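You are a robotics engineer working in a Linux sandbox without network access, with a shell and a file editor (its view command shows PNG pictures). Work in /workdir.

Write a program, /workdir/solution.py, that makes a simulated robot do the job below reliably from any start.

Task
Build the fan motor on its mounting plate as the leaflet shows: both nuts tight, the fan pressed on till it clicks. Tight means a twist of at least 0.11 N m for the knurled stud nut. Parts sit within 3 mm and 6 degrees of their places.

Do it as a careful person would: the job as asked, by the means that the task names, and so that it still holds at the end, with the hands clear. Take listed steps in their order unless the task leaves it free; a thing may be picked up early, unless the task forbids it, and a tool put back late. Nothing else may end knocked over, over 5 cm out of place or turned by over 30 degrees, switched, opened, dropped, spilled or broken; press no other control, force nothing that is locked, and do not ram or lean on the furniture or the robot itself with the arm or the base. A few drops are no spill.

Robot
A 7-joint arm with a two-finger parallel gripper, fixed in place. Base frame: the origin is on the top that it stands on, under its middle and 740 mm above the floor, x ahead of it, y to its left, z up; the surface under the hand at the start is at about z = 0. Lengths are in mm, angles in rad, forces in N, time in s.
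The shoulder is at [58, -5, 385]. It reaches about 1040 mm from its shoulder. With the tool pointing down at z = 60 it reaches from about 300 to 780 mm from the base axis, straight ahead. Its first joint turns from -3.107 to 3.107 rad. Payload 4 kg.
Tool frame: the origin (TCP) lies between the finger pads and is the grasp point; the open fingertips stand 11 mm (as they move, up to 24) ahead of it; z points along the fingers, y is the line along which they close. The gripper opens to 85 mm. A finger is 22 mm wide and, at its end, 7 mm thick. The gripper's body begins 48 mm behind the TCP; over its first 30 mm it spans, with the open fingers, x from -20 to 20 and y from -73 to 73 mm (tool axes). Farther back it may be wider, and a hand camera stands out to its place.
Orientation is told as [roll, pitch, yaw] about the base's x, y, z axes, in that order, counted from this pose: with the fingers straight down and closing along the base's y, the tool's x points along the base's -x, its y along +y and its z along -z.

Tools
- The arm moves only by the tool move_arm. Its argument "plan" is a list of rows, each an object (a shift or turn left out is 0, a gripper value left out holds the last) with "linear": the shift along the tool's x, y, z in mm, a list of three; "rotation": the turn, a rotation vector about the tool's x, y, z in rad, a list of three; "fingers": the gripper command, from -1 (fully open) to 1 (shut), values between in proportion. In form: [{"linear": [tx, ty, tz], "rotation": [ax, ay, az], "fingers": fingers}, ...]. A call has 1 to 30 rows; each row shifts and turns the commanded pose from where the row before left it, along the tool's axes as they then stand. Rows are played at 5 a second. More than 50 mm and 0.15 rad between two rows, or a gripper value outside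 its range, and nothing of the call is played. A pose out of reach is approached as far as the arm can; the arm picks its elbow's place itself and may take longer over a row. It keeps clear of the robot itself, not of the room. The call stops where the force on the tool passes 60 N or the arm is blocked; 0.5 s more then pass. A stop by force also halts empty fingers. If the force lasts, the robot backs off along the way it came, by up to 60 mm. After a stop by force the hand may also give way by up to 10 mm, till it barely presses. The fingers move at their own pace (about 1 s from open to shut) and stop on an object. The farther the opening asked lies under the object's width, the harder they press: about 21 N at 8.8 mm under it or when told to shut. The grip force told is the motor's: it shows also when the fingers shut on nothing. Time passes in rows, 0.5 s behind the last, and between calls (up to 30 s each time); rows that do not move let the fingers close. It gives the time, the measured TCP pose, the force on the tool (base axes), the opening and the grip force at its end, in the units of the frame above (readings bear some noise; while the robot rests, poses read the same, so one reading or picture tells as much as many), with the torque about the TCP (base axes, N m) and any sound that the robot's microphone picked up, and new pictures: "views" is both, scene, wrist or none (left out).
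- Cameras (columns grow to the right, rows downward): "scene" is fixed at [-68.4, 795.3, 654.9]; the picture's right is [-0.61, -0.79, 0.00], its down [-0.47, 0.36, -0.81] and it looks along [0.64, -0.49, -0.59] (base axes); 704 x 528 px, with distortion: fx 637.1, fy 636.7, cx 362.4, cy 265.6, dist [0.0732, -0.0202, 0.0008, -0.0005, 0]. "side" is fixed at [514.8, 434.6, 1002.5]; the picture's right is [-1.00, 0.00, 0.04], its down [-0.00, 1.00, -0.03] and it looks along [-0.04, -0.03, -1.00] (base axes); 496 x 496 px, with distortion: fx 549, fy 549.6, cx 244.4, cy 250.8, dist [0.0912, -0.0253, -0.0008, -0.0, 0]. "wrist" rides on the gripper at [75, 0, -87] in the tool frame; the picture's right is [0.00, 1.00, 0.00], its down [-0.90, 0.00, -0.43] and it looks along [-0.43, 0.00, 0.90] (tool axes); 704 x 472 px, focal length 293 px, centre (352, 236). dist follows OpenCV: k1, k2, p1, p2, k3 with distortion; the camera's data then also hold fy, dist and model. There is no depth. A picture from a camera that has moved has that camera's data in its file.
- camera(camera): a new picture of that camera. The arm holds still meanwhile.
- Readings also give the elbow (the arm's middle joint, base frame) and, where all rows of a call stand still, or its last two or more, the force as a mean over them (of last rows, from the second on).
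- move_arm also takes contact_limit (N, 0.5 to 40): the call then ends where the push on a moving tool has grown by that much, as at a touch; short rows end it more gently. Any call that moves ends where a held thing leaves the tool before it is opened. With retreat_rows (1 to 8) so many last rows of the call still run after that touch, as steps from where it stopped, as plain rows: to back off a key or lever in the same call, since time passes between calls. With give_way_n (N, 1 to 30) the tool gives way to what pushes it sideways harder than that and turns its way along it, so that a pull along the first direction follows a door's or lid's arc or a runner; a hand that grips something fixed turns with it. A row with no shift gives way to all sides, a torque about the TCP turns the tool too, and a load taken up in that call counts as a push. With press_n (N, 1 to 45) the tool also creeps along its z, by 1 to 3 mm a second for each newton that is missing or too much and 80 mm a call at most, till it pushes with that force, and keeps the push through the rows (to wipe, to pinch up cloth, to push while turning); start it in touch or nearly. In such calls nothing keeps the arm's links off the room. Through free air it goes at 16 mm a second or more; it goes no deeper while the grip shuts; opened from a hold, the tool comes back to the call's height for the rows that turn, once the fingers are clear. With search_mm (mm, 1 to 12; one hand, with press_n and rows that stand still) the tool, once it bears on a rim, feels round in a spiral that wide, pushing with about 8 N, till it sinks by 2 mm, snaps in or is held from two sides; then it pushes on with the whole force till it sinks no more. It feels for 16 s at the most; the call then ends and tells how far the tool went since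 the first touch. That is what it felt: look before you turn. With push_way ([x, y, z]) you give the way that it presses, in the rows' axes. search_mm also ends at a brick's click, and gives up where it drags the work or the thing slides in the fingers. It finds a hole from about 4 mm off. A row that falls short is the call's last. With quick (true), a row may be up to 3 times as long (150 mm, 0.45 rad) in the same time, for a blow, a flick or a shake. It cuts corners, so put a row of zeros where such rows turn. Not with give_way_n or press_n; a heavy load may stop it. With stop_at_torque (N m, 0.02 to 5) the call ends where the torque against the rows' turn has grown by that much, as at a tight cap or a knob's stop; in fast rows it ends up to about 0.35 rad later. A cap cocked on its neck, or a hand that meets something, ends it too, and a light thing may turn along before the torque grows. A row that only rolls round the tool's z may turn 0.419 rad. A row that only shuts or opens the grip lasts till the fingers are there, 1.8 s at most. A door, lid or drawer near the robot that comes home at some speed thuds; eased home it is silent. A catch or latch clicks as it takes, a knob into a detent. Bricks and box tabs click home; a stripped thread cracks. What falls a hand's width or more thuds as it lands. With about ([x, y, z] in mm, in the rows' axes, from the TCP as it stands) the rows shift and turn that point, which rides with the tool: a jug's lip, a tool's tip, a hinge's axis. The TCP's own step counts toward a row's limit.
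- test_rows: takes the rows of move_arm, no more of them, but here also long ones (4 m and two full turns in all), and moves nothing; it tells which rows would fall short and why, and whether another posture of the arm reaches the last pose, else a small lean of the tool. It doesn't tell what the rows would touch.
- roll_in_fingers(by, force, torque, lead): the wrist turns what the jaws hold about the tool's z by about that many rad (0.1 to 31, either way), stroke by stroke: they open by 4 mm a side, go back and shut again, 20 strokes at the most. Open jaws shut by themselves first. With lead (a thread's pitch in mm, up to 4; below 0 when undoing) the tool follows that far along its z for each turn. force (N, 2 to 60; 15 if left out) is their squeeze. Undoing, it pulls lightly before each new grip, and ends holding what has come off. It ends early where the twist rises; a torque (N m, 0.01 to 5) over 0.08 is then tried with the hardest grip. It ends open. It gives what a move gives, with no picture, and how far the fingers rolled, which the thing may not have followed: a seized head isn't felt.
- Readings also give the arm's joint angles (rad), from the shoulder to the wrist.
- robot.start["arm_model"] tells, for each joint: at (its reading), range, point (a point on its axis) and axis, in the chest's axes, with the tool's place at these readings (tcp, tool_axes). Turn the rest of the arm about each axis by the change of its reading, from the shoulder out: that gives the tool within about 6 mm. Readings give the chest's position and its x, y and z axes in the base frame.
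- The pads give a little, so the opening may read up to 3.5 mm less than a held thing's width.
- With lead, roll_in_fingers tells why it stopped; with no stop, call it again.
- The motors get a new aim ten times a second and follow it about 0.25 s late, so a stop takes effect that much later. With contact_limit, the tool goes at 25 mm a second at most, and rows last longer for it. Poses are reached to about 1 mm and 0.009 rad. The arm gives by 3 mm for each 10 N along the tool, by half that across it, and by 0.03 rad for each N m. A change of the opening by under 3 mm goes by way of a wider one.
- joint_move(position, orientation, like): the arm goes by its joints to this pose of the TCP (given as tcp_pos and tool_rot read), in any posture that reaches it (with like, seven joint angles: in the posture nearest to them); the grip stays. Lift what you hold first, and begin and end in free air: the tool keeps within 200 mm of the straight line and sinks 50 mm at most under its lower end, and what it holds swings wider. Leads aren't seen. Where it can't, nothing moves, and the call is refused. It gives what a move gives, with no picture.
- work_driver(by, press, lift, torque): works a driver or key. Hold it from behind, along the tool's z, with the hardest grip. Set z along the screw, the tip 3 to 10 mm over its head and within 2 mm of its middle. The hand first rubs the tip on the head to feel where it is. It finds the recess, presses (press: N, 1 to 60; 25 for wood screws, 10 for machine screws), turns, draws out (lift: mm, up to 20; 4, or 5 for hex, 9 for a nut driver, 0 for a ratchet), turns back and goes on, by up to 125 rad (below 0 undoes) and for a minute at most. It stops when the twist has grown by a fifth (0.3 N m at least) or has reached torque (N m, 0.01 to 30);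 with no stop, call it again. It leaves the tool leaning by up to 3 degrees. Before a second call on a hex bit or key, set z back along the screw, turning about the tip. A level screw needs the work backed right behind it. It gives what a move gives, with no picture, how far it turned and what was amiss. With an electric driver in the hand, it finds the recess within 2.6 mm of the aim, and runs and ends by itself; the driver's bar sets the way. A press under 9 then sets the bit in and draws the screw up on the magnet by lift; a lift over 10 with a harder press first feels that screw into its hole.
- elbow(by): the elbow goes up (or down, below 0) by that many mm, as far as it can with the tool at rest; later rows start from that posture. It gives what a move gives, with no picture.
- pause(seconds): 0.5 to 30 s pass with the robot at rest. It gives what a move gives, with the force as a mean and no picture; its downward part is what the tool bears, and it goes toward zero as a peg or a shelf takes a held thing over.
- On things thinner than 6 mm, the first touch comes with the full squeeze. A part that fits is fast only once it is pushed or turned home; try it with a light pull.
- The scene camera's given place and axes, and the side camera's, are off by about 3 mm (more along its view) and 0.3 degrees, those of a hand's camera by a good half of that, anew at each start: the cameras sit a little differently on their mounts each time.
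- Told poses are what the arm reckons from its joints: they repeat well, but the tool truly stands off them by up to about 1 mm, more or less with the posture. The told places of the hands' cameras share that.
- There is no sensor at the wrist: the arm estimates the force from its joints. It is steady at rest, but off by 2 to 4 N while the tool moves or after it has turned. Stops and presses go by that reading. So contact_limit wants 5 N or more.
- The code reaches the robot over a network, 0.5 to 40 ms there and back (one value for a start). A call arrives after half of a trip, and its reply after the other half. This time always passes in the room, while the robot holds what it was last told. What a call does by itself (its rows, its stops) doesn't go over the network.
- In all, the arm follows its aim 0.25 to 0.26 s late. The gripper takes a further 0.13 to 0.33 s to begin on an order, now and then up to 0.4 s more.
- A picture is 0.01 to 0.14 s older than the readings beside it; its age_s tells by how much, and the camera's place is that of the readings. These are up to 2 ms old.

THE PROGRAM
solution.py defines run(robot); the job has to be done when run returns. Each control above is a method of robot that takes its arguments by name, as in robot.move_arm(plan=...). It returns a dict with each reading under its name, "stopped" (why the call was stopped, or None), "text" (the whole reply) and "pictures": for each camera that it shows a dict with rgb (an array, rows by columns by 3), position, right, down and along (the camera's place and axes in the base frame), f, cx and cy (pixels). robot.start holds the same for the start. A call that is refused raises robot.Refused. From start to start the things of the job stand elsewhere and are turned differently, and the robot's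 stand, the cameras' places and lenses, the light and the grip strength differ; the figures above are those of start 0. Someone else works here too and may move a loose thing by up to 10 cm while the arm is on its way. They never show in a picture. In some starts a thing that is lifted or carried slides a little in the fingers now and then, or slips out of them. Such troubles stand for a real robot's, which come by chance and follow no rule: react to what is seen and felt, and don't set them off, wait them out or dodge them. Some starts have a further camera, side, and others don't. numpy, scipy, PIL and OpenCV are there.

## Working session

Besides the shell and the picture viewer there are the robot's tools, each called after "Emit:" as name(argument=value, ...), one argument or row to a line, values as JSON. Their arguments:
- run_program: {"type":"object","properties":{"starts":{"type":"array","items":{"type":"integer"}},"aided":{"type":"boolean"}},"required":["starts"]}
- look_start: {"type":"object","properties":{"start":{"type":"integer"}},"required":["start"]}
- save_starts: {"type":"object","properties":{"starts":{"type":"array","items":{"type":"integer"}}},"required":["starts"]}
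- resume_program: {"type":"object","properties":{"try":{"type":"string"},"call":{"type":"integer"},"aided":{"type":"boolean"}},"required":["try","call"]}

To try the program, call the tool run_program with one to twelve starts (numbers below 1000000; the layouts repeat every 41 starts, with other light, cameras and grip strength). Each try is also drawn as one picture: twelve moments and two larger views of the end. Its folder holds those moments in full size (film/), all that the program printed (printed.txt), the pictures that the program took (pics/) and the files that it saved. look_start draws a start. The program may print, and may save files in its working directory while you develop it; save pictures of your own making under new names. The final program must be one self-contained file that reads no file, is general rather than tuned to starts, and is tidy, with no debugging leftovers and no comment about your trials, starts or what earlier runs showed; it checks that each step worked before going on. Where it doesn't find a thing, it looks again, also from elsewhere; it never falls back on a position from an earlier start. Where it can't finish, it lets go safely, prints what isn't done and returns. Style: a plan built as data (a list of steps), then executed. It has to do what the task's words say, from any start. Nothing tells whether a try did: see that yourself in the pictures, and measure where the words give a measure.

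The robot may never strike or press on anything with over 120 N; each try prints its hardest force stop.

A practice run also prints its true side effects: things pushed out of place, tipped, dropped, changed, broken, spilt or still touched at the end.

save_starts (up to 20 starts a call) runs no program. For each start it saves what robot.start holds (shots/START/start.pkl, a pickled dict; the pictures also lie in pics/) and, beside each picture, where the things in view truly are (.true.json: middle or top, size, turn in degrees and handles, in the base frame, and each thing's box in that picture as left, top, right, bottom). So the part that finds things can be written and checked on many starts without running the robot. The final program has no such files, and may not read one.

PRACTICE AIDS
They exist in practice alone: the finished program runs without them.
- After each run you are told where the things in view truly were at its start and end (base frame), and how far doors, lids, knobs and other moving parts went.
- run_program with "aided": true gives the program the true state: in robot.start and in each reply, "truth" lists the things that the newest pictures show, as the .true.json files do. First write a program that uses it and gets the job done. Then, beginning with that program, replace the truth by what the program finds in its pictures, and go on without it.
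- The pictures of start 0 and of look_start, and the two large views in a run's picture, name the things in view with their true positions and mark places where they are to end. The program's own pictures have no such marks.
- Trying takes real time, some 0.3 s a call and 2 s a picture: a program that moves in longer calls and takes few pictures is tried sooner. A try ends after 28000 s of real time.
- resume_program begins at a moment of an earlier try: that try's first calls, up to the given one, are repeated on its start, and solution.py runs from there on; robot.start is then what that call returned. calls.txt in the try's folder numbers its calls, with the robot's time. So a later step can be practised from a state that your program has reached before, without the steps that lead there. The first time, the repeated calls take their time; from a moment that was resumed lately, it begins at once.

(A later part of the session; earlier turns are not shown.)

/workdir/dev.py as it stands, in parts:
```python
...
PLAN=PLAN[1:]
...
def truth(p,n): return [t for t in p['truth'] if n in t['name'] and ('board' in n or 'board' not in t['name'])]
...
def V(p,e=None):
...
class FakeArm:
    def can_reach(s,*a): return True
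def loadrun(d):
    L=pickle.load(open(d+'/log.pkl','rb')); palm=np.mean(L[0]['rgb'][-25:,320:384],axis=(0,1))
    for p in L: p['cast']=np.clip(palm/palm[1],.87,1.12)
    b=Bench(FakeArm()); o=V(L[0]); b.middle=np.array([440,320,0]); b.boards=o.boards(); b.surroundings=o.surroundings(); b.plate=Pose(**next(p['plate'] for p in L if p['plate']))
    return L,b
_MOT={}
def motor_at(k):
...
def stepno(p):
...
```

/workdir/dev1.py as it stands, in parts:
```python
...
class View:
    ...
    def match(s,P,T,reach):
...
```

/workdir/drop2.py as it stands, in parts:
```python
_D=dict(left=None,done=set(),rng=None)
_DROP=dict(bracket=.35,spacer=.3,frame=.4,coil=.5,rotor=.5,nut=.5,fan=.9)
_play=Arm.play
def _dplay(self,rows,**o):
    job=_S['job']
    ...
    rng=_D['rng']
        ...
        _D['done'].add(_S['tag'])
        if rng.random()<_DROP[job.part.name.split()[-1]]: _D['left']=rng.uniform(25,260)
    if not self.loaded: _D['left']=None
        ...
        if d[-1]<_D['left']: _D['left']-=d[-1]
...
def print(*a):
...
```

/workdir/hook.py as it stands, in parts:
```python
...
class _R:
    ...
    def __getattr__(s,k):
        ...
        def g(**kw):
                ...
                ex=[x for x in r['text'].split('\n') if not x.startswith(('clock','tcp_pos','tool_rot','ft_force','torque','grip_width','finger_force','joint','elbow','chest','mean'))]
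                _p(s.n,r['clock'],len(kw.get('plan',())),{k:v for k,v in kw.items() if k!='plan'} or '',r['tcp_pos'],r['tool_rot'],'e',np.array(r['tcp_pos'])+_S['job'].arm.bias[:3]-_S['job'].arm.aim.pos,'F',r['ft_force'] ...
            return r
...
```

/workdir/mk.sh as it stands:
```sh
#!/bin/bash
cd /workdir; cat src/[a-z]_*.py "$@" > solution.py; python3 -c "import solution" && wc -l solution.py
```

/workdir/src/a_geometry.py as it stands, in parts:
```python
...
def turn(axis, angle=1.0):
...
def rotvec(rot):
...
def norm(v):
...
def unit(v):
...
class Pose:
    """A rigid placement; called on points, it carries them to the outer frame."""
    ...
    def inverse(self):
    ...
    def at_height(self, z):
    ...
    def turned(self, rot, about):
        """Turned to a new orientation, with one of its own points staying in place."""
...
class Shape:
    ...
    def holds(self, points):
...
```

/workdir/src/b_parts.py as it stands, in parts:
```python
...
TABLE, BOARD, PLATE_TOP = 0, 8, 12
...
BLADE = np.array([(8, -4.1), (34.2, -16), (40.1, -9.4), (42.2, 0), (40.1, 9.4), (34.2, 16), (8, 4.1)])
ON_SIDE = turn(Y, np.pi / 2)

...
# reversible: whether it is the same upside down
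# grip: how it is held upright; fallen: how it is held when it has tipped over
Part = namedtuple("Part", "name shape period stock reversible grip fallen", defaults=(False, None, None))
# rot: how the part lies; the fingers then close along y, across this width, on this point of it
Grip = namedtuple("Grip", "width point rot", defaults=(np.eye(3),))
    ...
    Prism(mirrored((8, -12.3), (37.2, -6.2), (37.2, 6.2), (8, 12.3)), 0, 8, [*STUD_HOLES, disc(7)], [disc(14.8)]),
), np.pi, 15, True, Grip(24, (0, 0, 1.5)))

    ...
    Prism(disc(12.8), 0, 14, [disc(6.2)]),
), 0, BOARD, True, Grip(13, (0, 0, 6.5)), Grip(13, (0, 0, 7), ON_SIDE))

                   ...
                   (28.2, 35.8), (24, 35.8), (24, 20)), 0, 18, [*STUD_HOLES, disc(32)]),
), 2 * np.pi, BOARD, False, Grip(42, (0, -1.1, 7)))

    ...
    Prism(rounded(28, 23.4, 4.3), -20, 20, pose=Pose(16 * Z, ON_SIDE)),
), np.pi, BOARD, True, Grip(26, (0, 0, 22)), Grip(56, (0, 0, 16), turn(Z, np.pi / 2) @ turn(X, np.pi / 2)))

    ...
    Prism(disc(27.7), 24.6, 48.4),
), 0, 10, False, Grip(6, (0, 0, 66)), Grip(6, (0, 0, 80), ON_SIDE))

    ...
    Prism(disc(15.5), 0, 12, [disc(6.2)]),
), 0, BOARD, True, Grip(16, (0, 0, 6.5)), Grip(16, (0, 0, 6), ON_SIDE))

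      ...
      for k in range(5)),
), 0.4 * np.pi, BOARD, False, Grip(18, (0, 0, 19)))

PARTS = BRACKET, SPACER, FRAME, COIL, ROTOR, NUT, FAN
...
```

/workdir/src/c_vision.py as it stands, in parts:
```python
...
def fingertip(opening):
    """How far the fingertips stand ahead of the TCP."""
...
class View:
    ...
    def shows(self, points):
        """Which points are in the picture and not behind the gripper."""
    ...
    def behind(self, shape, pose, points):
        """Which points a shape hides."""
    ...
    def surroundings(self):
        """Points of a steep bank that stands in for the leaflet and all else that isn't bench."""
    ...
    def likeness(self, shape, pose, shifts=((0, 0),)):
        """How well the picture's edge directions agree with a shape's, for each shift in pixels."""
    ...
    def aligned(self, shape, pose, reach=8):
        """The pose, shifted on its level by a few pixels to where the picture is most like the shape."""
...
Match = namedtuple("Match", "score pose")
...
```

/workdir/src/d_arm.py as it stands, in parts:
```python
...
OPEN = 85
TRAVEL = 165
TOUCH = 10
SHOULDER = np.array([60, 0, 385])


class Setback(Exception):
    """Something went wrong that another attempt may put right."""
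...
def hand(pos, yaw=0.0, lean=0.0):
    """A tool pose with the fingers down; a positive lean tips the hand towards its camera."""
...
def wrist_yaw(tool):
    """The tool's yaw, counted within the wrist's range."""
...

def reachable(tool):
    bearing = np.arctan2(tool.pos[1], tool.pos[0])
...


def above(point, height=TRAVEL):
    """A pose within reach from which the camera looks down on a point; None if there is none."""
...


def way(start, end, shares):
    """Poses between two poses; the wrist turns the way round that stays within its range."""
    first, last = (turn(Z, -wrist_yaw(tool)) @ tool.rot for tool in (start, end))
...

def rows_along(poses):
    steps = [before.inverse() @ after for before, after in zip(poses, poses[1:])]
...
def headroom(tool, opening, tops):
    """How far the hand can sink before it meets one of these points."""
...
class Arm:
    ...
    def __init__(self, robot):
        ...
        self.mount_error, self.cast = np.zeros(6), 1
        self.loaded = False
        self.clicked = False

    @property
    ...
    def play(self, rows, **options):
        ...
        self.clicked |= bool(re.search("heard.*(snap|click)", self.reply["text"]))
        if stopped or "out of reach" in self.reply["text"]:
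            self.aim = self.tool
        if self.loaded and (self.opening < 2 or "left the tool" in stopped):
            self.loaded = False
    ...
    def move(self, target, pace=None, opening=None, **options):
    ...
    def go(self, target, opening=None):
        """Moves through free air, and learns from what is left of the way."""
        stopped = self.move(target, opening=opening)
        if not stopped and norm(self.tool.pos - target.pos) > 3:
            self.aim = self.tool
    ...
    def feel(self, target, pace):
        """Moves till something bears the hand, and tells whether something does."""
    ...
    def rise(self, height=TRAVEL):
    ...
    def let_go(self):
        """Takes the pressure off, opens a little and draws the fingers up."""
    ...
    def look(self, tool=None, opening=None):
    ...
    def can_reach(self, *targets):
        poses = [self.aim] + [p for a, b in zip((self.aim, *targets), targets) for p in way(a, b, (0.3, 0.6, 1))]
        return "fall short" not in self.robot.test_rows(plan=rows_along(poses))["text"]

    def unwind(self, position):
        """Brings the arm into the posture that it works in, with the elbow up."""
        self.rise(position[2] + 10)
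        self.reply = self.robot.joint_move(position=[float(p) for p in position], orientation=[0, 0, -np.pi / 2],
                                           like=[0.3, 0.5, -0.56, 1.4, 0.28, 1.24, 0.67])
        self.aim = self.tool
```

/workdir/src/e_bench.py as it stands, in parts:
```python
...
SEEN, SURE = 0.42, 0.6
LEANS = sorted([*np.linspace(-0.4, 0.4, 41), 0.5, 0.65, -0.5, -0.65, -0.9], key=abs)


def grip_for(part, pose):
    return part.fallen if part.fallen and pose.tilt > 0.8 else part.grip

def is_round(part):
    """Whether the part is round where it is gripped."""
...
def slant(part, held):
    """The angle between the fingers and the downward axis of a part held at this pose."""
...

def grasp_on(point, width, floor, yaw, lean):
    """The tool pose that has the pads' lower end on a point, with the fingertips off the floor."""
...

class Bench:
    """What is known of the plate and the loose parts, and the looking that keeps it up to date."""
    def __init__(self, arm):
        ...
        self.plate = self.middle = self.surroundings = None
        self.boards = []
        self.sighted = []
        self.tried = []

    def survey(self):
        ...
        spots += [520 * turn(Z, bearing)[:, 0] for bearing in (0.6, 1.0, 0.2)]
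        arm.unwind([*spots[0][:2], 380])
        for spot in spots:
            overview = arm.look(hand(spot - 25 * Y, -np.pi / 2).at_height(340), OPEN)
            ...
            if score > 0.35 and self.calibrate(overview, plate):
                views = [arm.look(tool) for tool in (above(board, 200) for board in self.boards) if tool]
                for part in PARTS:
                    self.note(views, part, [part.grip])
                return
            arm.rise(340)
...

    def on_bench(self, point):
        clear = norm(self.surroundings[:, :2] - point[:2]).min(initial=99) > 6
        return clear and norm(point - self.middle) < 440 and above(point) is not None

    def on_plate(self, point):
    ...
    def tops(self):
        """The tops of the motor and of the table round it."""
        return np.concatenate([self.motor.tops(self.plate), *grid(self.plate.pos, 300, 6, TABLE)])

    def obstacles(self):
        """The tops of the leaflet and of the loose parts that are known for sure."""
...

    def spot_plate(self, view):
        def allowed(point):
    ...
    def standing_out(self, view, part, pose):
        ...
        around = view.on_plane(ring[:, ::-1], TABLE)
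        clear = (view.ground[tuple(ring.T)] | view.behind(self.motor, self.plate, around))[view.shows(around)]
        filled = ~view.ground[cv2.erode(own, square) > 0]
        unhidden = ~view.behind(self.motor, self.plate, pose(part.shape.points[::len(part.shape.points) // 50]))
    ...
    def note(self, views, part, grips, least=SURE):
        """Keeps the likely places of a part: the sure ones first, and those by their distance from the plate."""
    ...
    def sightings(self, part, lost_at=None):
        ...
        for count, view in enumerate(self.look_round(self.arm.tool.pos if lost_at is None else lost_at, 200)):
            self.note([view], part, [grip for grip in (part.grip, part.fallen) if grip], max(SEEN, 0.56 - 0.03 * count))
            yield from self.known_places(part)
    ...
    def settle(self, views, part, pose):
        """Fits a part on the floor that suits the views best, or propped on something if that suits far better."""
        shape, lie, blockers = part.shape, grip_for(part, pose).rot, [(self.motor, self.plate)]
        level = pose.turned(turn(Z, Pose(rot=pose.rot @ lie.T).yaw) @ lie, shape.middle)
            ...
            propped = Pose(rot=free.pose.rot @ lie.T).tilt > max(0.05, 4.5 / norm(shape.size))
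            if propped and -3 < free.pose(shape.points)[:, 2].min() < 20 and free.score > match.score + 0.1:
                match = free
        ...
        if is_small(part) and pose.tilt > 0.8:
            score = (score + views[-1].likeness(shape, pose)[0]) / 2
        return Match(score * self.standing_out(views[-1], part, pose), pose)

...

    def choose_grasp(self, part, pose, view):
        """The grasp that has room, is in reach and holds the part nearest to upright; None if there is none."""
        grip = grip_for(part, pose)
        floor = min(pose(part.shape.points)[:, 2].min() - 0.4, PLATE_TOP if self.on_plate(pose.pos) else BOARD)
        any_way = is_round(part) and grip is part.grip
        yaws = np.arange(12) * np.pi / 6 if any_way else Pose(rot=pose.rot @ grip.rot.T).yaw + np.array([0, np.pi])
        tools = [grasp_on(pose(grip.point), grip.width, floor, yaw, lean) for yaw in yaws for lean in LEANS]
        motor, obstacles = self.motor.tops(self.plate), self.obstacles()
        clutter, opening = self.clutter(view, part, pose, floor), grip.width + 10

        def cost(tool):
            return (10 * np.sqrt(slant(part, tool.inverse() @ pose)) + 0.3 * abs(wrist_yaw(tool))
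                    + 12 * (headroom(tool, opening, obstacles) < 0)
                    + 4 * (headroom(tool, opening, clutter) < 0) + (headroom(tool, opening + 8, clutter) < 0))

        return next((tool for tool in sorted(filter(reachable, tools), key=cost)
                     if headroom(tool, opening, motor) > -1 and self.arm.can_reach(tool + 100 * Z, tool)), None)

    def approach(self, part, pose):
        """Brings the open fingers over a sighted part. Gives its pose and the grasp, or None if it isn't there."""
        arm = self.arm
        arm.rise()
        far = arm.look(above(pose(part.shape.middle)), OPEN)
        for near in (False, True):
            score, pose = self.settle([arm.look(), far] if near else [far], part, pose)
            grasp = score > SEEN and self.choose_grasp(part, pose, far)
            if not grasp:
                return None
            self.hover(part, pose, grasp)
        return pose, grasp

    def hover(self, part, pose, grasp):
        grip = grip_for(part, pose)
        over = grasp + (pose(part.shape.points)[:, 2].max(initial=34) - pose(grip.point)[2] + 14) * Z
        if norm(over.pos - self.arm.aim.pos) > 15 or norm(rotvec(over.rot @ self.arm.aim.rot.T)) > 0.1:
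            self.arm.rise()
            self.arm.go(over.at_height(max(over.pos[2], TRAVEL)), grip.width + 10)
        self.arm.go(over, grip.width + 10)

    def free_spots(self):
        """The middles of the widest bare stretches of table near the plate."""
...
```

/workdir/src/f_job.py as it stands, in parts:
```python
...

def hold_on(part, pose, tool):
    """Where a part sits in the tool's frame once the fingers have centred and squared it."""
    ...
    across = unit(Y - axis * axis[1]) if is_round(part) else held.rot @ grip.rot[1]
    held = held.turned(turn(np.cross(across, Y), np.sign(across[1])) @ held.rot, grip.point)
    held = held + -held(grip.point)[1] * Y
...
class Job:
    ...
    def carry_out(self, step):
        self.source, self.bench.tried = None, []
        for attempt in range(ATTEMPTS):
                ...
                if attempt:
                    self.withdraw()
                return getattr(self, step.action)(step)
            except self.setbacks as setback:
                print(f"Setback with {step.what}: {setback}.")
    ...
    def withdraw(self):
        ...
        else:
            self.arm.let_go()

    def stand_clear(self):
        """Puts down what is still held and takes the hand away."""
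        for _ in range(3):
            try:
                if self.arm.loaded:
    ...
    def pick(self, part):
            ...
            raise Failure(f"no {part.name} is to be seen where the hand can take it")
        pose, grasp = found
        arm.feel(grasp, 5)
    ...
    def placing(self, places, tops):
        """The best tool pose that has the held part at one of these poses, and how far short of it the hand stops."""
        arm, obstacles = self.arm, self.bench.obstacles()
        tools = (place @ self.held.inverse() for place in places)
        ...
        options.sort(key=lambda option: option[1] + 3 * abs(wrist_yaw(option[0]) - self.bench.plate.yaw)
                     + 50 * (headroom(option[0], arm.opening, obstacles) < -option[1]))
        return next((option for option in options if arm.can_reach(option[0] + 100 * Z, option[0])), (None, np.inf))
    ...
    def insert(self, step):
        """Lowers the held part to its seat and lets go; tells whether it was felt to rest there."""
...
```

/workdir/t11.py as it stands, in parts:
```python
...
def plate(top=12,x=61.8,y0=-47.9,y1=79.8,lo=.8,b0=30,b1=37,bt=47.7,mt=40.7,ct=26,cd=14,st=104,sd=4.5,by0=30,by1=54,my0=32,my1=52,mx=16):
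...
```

```bash
cd /workdir && cp -r src src_024 && python3 - <<'E'
def sub(p,*pairs):
    s=open(p).read()
    for a,b in pairs:
        assert s.count(a)==1,(p,a,s.count(a)); s=s.replace(a,b)
    open(p,'w').write(s)
def between(p,a,b):
    s=open(p).read(); i=s.index(a); return s[i:s.index(b,i)]
sub('src/b_parts.py',
("ON_SIDE = turn(Y, np.pi / 2)","ON_EDGE, ON_SIDE, CROSSWISE = (turn(axis, np.pi / 2) for axis in (X, Y, Z))"),
("# grip: how it is held upright; fallen: how it is held when it has tipped over","# upright, fallen: the grips on it when it stands and when it has tipped over, the best one first"),
('reversible grip fallen", defaults=(False, None, None))','reversible upright fallen", defaults=(False, (), ()))'),
("), np.pi, 15, True, Grip(24, (0, 0, 1.5)))","), np.pi, 15, True, [Grip(24, (0, 0, 1.5)), Grip(74, (0, 0, 1.5), CROSSWISE)],\n    [Grip(74, (0, 0, 4), CROSSWISE @ ON_EDGE), Grip(8, (0, 0, 4), ON_EDGE)])"),
("Grip(13, (0, 0, 6.5)), Grip(13, (0, 0, 7), ON_SIDE))","[Grip(13, (0, 0, 6.5))], [Grip(13, (0, 0, 7), ON_SIDE), Grip(14, (0, 0, 7), ON_EDGE)])"),
("Grip(42, (0, -1.1, 7)))","[Grip(42, (0, -1.1, 7)), Grip(72, (0, 6, 7), CROSSWISE)])"),
("Grip(26, (0, 0, 22)), Grip(56, (0, 0, 16), turn(Z, np.pi / 2) @ turn(X, np.pi / 2)))","[Grip(26, (0, 0, 22)), Grip(56, (0, 0, 18), CROSSWISE)],\n    [Grip(56, (0, 0, 16), CROSSWISE @ ON_EDGE), Grip(28, (0, 0, 16), ON_EDGE)])"),
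("Grip(6, (0, 0, 66)), Grip(6, (0, 0, 80), ON_SIDE))","[Grip(6, (0, 0, 66))], [Grip(6, (0, 0, 80), ON_SIDE), Grip(28, (0, 0, 38), ON_SIDE)])"),
("Grip(16, (0, 0, 6.5)), Grip(16, (0, 0, 6), ON_SIDE))","[Grip(16, (0, 0, 6.5))], [Grip(16, (0, 0, 6), ON_SIDE), Grip(12, (0, 0, 6), ON_EDGE)])"),
("Grip(18, (0, 0, 19)))","[Grip(18, (0, 0, 19))])"))
s=open('src/b_parts.py').read().replace("Grip(14, (0, 0, 7), ON_EDGE)","Grip(14, (0, 0, 7), CROSSWISE @ ON_SIDE)").replace("Grip(12, (0, 0, 6), ON_EDGE)","Grip(12, (0, 0, 6), CROSSWISE @ ON_SIDE)"); open('src/b_parts.py','w').write(s)

p='src/d_arm.py'
sub(p,
("SHOULDER = np.array([60, 0, 385])","SHOULDER = np.array([60, 0, 385])\nSTRETCH = 720"),
(between(p,"def reachable(tool):","def above("),'''def to_wrist(tool):
    return tool([0, 0, -309.5]) - SHOULDER


def reachable(tool):
    bearing = np.arctan2(tool.pos[1], tool.pos[0])
    return 300 < norm(to_wrist(tool)) < STRETCH and -4.7 < wrist_yaw(tool) - bearing < 0.02


'''),
(between(p,'    """Poses between two poses;',"def rows_along"),'''    """Poses between two poses, which keep within the wrist's range and the arm's reach."""
    first, last = (turn(Z, -wrist_yaw(tool)) @ tool.rot for tool in (start, end))
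    swing, lean = wrist_yaw(end) - wrist_yaw(start), rotvec(last @ first.T)
    tools = [Pose(start.pos + share * (end.pos - start.pos),
                  turn(Z, wrist_yaw(start) + share * swing) @ turn(lean, share) @ first) for share in shares]
    stretch = max(STRETCH, norm(to_wrist(start)), norm(to_wrist(end)))
    return [tool + min(0, stretch - norm(to_wrist(tool))) * unit(to_wrist(tool) * [1, 1, 0]) for tool in tools]


'''),
('''        self.loaded = False
        self.clicked = False
''','''        self.loaded = self.clicked = self.cramped = False
'''),
('''        if stopped or "out of reach" in self.reply["text"]:
            self.aim = self.tool
''','''        short = "out of reach" in self.reply["text"]
        self.cramped |= short
        if stopped or short:
            self.aim = self.tool
'''),
('''        stopped = self.move(target, opening=opening)
''','''        swings = norm(target.rot[:, 2] - self.aim.rot[:, 2]) > 0.4
        stopped = self.move(target, opening=opening)
        if swings and not stopped:
            self.reply = self.robot.elbow(by=200)
'''),
("way(a, b, (0.3, 0.6, 1))]","way(a, b, np.arange(1, 9) / 8)]"),
('''like=[0.3, 0.5, -0.56, 1.4, 0.28, 1.24, 0.67])
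        self.aim = self.tool''','''like=[0.3, 0.5, -0.56, 1.4, 0.28, 1.24, 0.67])
        self.aim, self.cramped = self.tool, False'''))

p='src/e_bench.py'
sub(p,
(between(p,"def grip_for","def is_round"),'''Grasp = namedtuple("Grasp", "tool grip")


def grips_on(part, pose):
    return part.fallen if part.fallen and pose.tilt > 0.8 else part.upright


'''),
("0.65, -0.9], key=abs)\n\n\n","0.65, -0.9], key=abs)\n\n"),
(between(p,"def grasp_on","class Bench"),'''def grasp_on(pose, grip, floor, yaw, lean):
    """The grasp that has the pads' lower end on a grip's point, with the fingertips off the floor."""
    tool = hand(pose(grip.point), yaw, lean) @ Pose([-10 * np.sin(lean), 0, 4 - fingertip(grip.width)])
    return Grasp(tool + max(0, floor + 1.5 - tool([11 * np.sign(lean), 0, fingertip(grip.width)])[2]) * Z, grip)


'''),
('''        self.boards = []
        self.sighted = []
        self.tried = []
''','''        self.boards, self.first_views, self.sighted = [], [], []
        self.tried, self.missed = [], []
'''),
('''                views = [arm.look(tool) for tool in (above(board, 200) for board in self.boards) if tool]
                for part in PARTS:
                    self.note(views, part, [part.grip])
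''','''                self.first_views = [arm.look(tool) for tool in (above(board, 200) for board in self.boards) if tool]
                for part in PARTS:
                    self.note(self.first_views, part, part.upright[:1])
'''),
('''        clear = norm(self.surroundings[:, :2] - point[:2]).min(initial=99) > 6
        return clear and norm(point - self.middle) < 440 and above(point) is not None
''','''        return self.clearance(point) > 2 and norm(point - self.middle) < 440 and above(point) is not None
'''),
('''    def on_bench(self, point):
''','''    def clearance(self, point):
        return norm(self.surroundings[:, :2] - point[:2]).min(initial=999) - 2

    def on_bench(self, point):
'''),
('''        clear = (view.ground[tuple(ring.T)] | view.behind(self.motor, self.plate, around))[view.shows(around)]
''','''        clear = view.ground[tuple(ring.T)] | view.behind(self.motor, self.plate, around)
        if self.clearance(pose.pos) < 20:
            clear |= [self.clearance(point) < 3 for point in around]
        clear = clear[view.shows(around)]
'''),
("[grip for grip in (part.grip, part.fallen) if grip], max","[part.upright[0], *part.fallen[:1]], max"),
("grip_for(part, pose).rot, [(self.motor","grips_on(part, pose)[0].rot, [(self.motor"),
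("min() < 20 and","min() < 28 and"),
('''            score = (score + views[-1].likeness(shape, pose)[0]) / 2
        return Match(''','''            now = views[-1].likeness(shape, pose)[0]
            there_before = any(view.likeness(shape, view.aligned(shape, pose, 4))[0] > 0.7 * now
                               for view in self.first_views if view.shows(pose.pos))
            score = (score + now) / 2 * (0.75 if there_before else 1)
        if self.motor.holds(self.plate.inverse()(pose(shape.points))).mean() > 0.15:
            score /= 2
        return Match('''),
(between(p,"    def choose_grasp","    def free_spots"),'''    def choose_grasp(self, part, pose, view):
        """The grasp that has room, is in reach and holds the part nearest to upright; None if there is none."""
        floor = min(pose(part.shape.points)[:, 2].min() - 0.4, PLATE_TOP if self.on_plate(pose.pos) else BOARD)
        grips, grasps = grips_on(part, pose), []
        for grip in grips:
            any_way = is_round(part) and grips is part.upright
            yaws = np.arange(12) * np.pi / 6 if any_way else Pose(rot=pose.rot @ grip.rot.T).yaw + np.array([0, np.pi])
            grasps += [grasp_on(pose, grip, floor, yaw, lean) for yaw in yaws for lean in LEANS]
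        fixed, loose = np.concatenate([self.motor.tops(self.plate), self.surroundings]), self.loose_tops()
        clutter = self.clutter(view, part, pose, floor)

        def cost(grasp):
            tool, opening = grasp.tool, grasp.grip.width + 10
            misses = sum(grip is grasp.grip and norm(tool.pos - other.pos) < 40 and abs(np.cos(tool.yaw - other.yaw)) > 0.8
                         for other, grip in self.missed)
            return (10 * np.sqrt(slant(part, tool.inverse() @ pose)) + 0.3 * abs(wrist_yaw(tool)) - 0.5 * tool.tilt
                    + 6 * (grasp.grip is not grips[0]) + 12 * misses + 12 * (headroom(tool, opening, loose) < 0)
                    + 4 * (headroom(tool, opening, clutter) < 0) + (headroom(tool, opening + 8, clutter) < 0))

        return next((Grasp(tool, grip) for tool, grip in sorted((g for g in grasps if reachable(g.tool)), key=cost)
                     if headroom(tool, grip.width + 10, fixed) > -1 and self.arm.can_reach(tool + 100 * Z, tool)), None)

    def approach(self, part, pose):
        """Brings the open fingers over a sighted part. Gives its pose and the grasp, or None if it isn't there."""
        arm, middle = self.arm, pose(part.shape.middle)
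        arm.rise()
        views = [arm.look(above(middle), OPEN)]
        score, pose = self.settle(views, part, pose)
        if score > 0.3 and (score < SURE or pose.tilt > 0.01 or abs(pose.pos[2] - part.stock) > 1):
            views.insert(0, arm.look(above(middle + 80 * Y) or above(middle - 80 * X)))
            score, pose = self.settle(views, part, pose)
        for near in (False, True):
            if near:
                score, pose = self.settle([arm.look(), *views], part, pose)
            grasp = score > SEEN and self.choose_grasp(part, pose, views[-1])
            if not grasp:
                return None
            self.hover(part, pose, grasp)
        return pose, grasp

    def hover(self, part, pose, grasp):
        tool, grip = grasp
        over = tool + (pose(part.shape.points)[:, 2].max(initial=34) - pose(grip.point)[2] + 14) * Z
        if norm(over.pos - self.arm.aim.pos) > 15 or norm(rotvec(over.rot @ self.arm.aim.rot.T)) > 0.1:
            self.arm.rise()
            self.arm.go(over.at_height(max(over.pos[2], TRAVEL)), grip.width + 10)
        self.arm.go(over, grip.width + 10)

'''),
(between(p,"    def obstacles(self):","    def spot_plate"),'''    def loose_tops(self):
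        """The tops of the loose parts that are known for sure."""
        tops = [part.shape.tops(match.pose) for part, match in self.sighted if match.score > SURE]
        return np.concatenate([np.empty((0, 3)), *tops])

'''),
('''"""The tops of the motor and of the table round it."""
        return np.concatenate([self.motor.tops(self.plate), *grid''','''"""The tops of the motor, of the leaflet and of the table round them."""
        return np.concatenate([self.motor.tops(self.plate), self.surroundings, *grid'''))

p='src/f_job.py'
sub(p,
(between(p,"def hold_on","    held = held.turned(turn(np.cross"),'''def hold_on(part, grip, held):
    """Where a part sits in the tool's frame once the fingers have centred and squared it."""
    axis = held.rot[:, 2]
    across = unit(Y - axis * axis[1]) if is_round(part) and abs(axis[1]) < 0.7 else held.rot @ grip.rot[1]
'''),
("self.source, self.bench.tried = None, []","self.source, self.bench.tried, self.bench.missed = None, [], []"),
(between(p,"        pose, grasp = found","        self.withdraw()\n\n    def check_hold"),'''        pose, (tool, grip) = found
        bench.missed.append(Grasp(tool, grip))
        arm.feel(tool, 5)
        if arm.tool.pos[2] > tool.pos[2] + 2.5:
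            raise Setback("the fingers met something beside it")
        arm.grip(0)
        if abs(arm.opening - grip.width) > 2:
            raise Setback("the fingers did not close on it as they should")
        bench.missed.clear()
        self.part, self.held, self.misfits = part, hold_on(part, grip, arm.tool.inverse() @ pose), 0
        self.source, arm.loaded = arm.tool @ self.held, True
        arm.move(tool + 25 * Z, pace=5)
'''),
("arm, obstacles = self.arm, self.bench.obstacles()","arm, loose = self.arm, self.bench.loose_tops()"),
("arm.opening, obstacles)","arm.opening, loose)"),
('''        else:
            self.arm.let_go()

''','''        else:
            self.arm.let_go()
        if self.arm.cramped:
            self.arm.unwind(self.bench.middle)

'''))
sub('src/d_arm.py',('''    def unwind(self, position):
        """Brings the arm into the posture that it works in, with the elbow up."""
        self.rise(position[2] + 10)
        self.reply = self.robot.joint_move(position=[float(p) for p in position], orientation''','''    def unwind(self, spot):
        """Brings the arm, high over a spot, into the posture that it works in."""
        self.rise(390)
        self.reply = self.robot.joint_move(position=[*spot[:2].tolist(), 380], orientation'''))
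sub('src/e_bench.py',("        arm.unwind([*spots[0][:2], 380])\n","        self.middle = spots[0]\n        arm.unwind(self.middle)\n"))
sub('hook.py',("'w',r['grip_width'],r['finger_force'],ex or '')","'w',r['grip_width'],r['finger_force'],'el',int(r['elbow'][2]),np.array(r['joint angles'])[[2,4,5,6]],ex or '')"))
sub('dev.py',("    return L,b\n","    b.first_views=[V(p) for p in L if p['name'].startswith('survey')][-2:]\n    return L,b\n"))
E
./mk.sh hook.py drop2.py; cat > t29.py <<'E'
from dev import *
from multiprocessing import Pool
def f(a):
    d,num=a; L,b=loadrun('runs/'+d); p=L[num]; k=stepno(p); part=PLAN[k].part; b.motor=motor_at(k); b.plate=Pose(**p['plate']); v=V(p); n=part.name.split()[-1]
    t0=time.time(); b.note([v],part,[part.upright[0],*part.fallen[:1]],.35); out=[]; t1=time.time()-t0
    S=[m for q,m in b.sighted]; b.sighted=[]
    for m in S[:4]:
        e=min((m.pose(part.shape.middle)-t['centre'] for t in truth(p,n)),key=norm,default=np.ones(3)*999)
        g=norm(e)<15 and b.choose_grasp(part,m.pose,v)
        out.append('%.2f T%d %s %s'%(m.score,np.degrees(m.pose.tilt),e.astype(int),g and (g.grip.width,round(wrist_yaw(g.tool),1).item(),round(np.pi-g.tool.tilt,2).item())))
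    return d,p['name'],round(t1),out
if __name__=='__main__':
    for r in Pool(2).map(f,[(f'{sys.argv[1]}_start'+a.split(':')[0],int(a.split(':')[1])) for a in sys.argv[2:]]): print(*r)
E
python3 t29.py 024 35:44 37:34 37:35 38:25 38:29 43:34 45:43 45:8
```

```text
1316 solution.py
024_start35 8bracket_mount#44 3 ['0.75 T0 [0 0 3] (24, -2.0, 0.14)', '0.62 T81 [ 181 -147  -14] False']
024_start37 7spacer_mount#34 2 ['0.69 T89 [0 1 0] (14, -1.7, 0.65)', '0.48 T89 [ 30 -98   0] False']
024_start37 7spacer_mount#35 2 ['0.40 T89 [  9  24 -22] False']
024_start38 5rotor_mount#25 8 ['0.58 T12 [ 1  4 -3] (6, 0.0, 0.2)', '0.38 T80 [209 -26 -44] False']
024_start38 5rotor_mount#29 7 ['0.63 T89 [0 1 0] (6, -1.7, 0.04)']
024_start43 7spacer_mount#34 2 ['0.58 T89 [ 3  0 -8] (13, 0.4, 0.65)', '0.43 T89 [   0 -156  -34] False', '0.37 T89 [ -33 -104   -8] False', '0.36 T89 [ -49 -105   -8] False']
024_start45 7spacer_mount#43 2 ['0.59 T89 [213 113 -26] False', '0.56 T89 [111  94 -26] False', '0.53 T89 [0 1 0] None', '0.51 T89 [ 106 -243  -34] False']
024_start45 0bracket_mount#8 3 ['0.79 T89 [-2  0  5] (74, -1.4, 0.9)', '0.80 T0 [0 1 0] (24, 0.2, 0.18)', '0.53 T89 [-73 -29   2] False']
```

```bash
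cd /workdir && sed -i 's/_SEED=1/_SEED=2/; s/uniform(25,260)/uniform(60,340)/; s/bracket=.35,spacer=.3,frame=.4,coil=.5,rotor=.5,nut=.5,fan=.9/bracket=.45,spacer=.3,frame=.5,coil=.5,rotor=.7,nut=.7,fan=1/' drop2.py
./mk.sh hook.py drop2.py
```

```text
1316 solution.py
```

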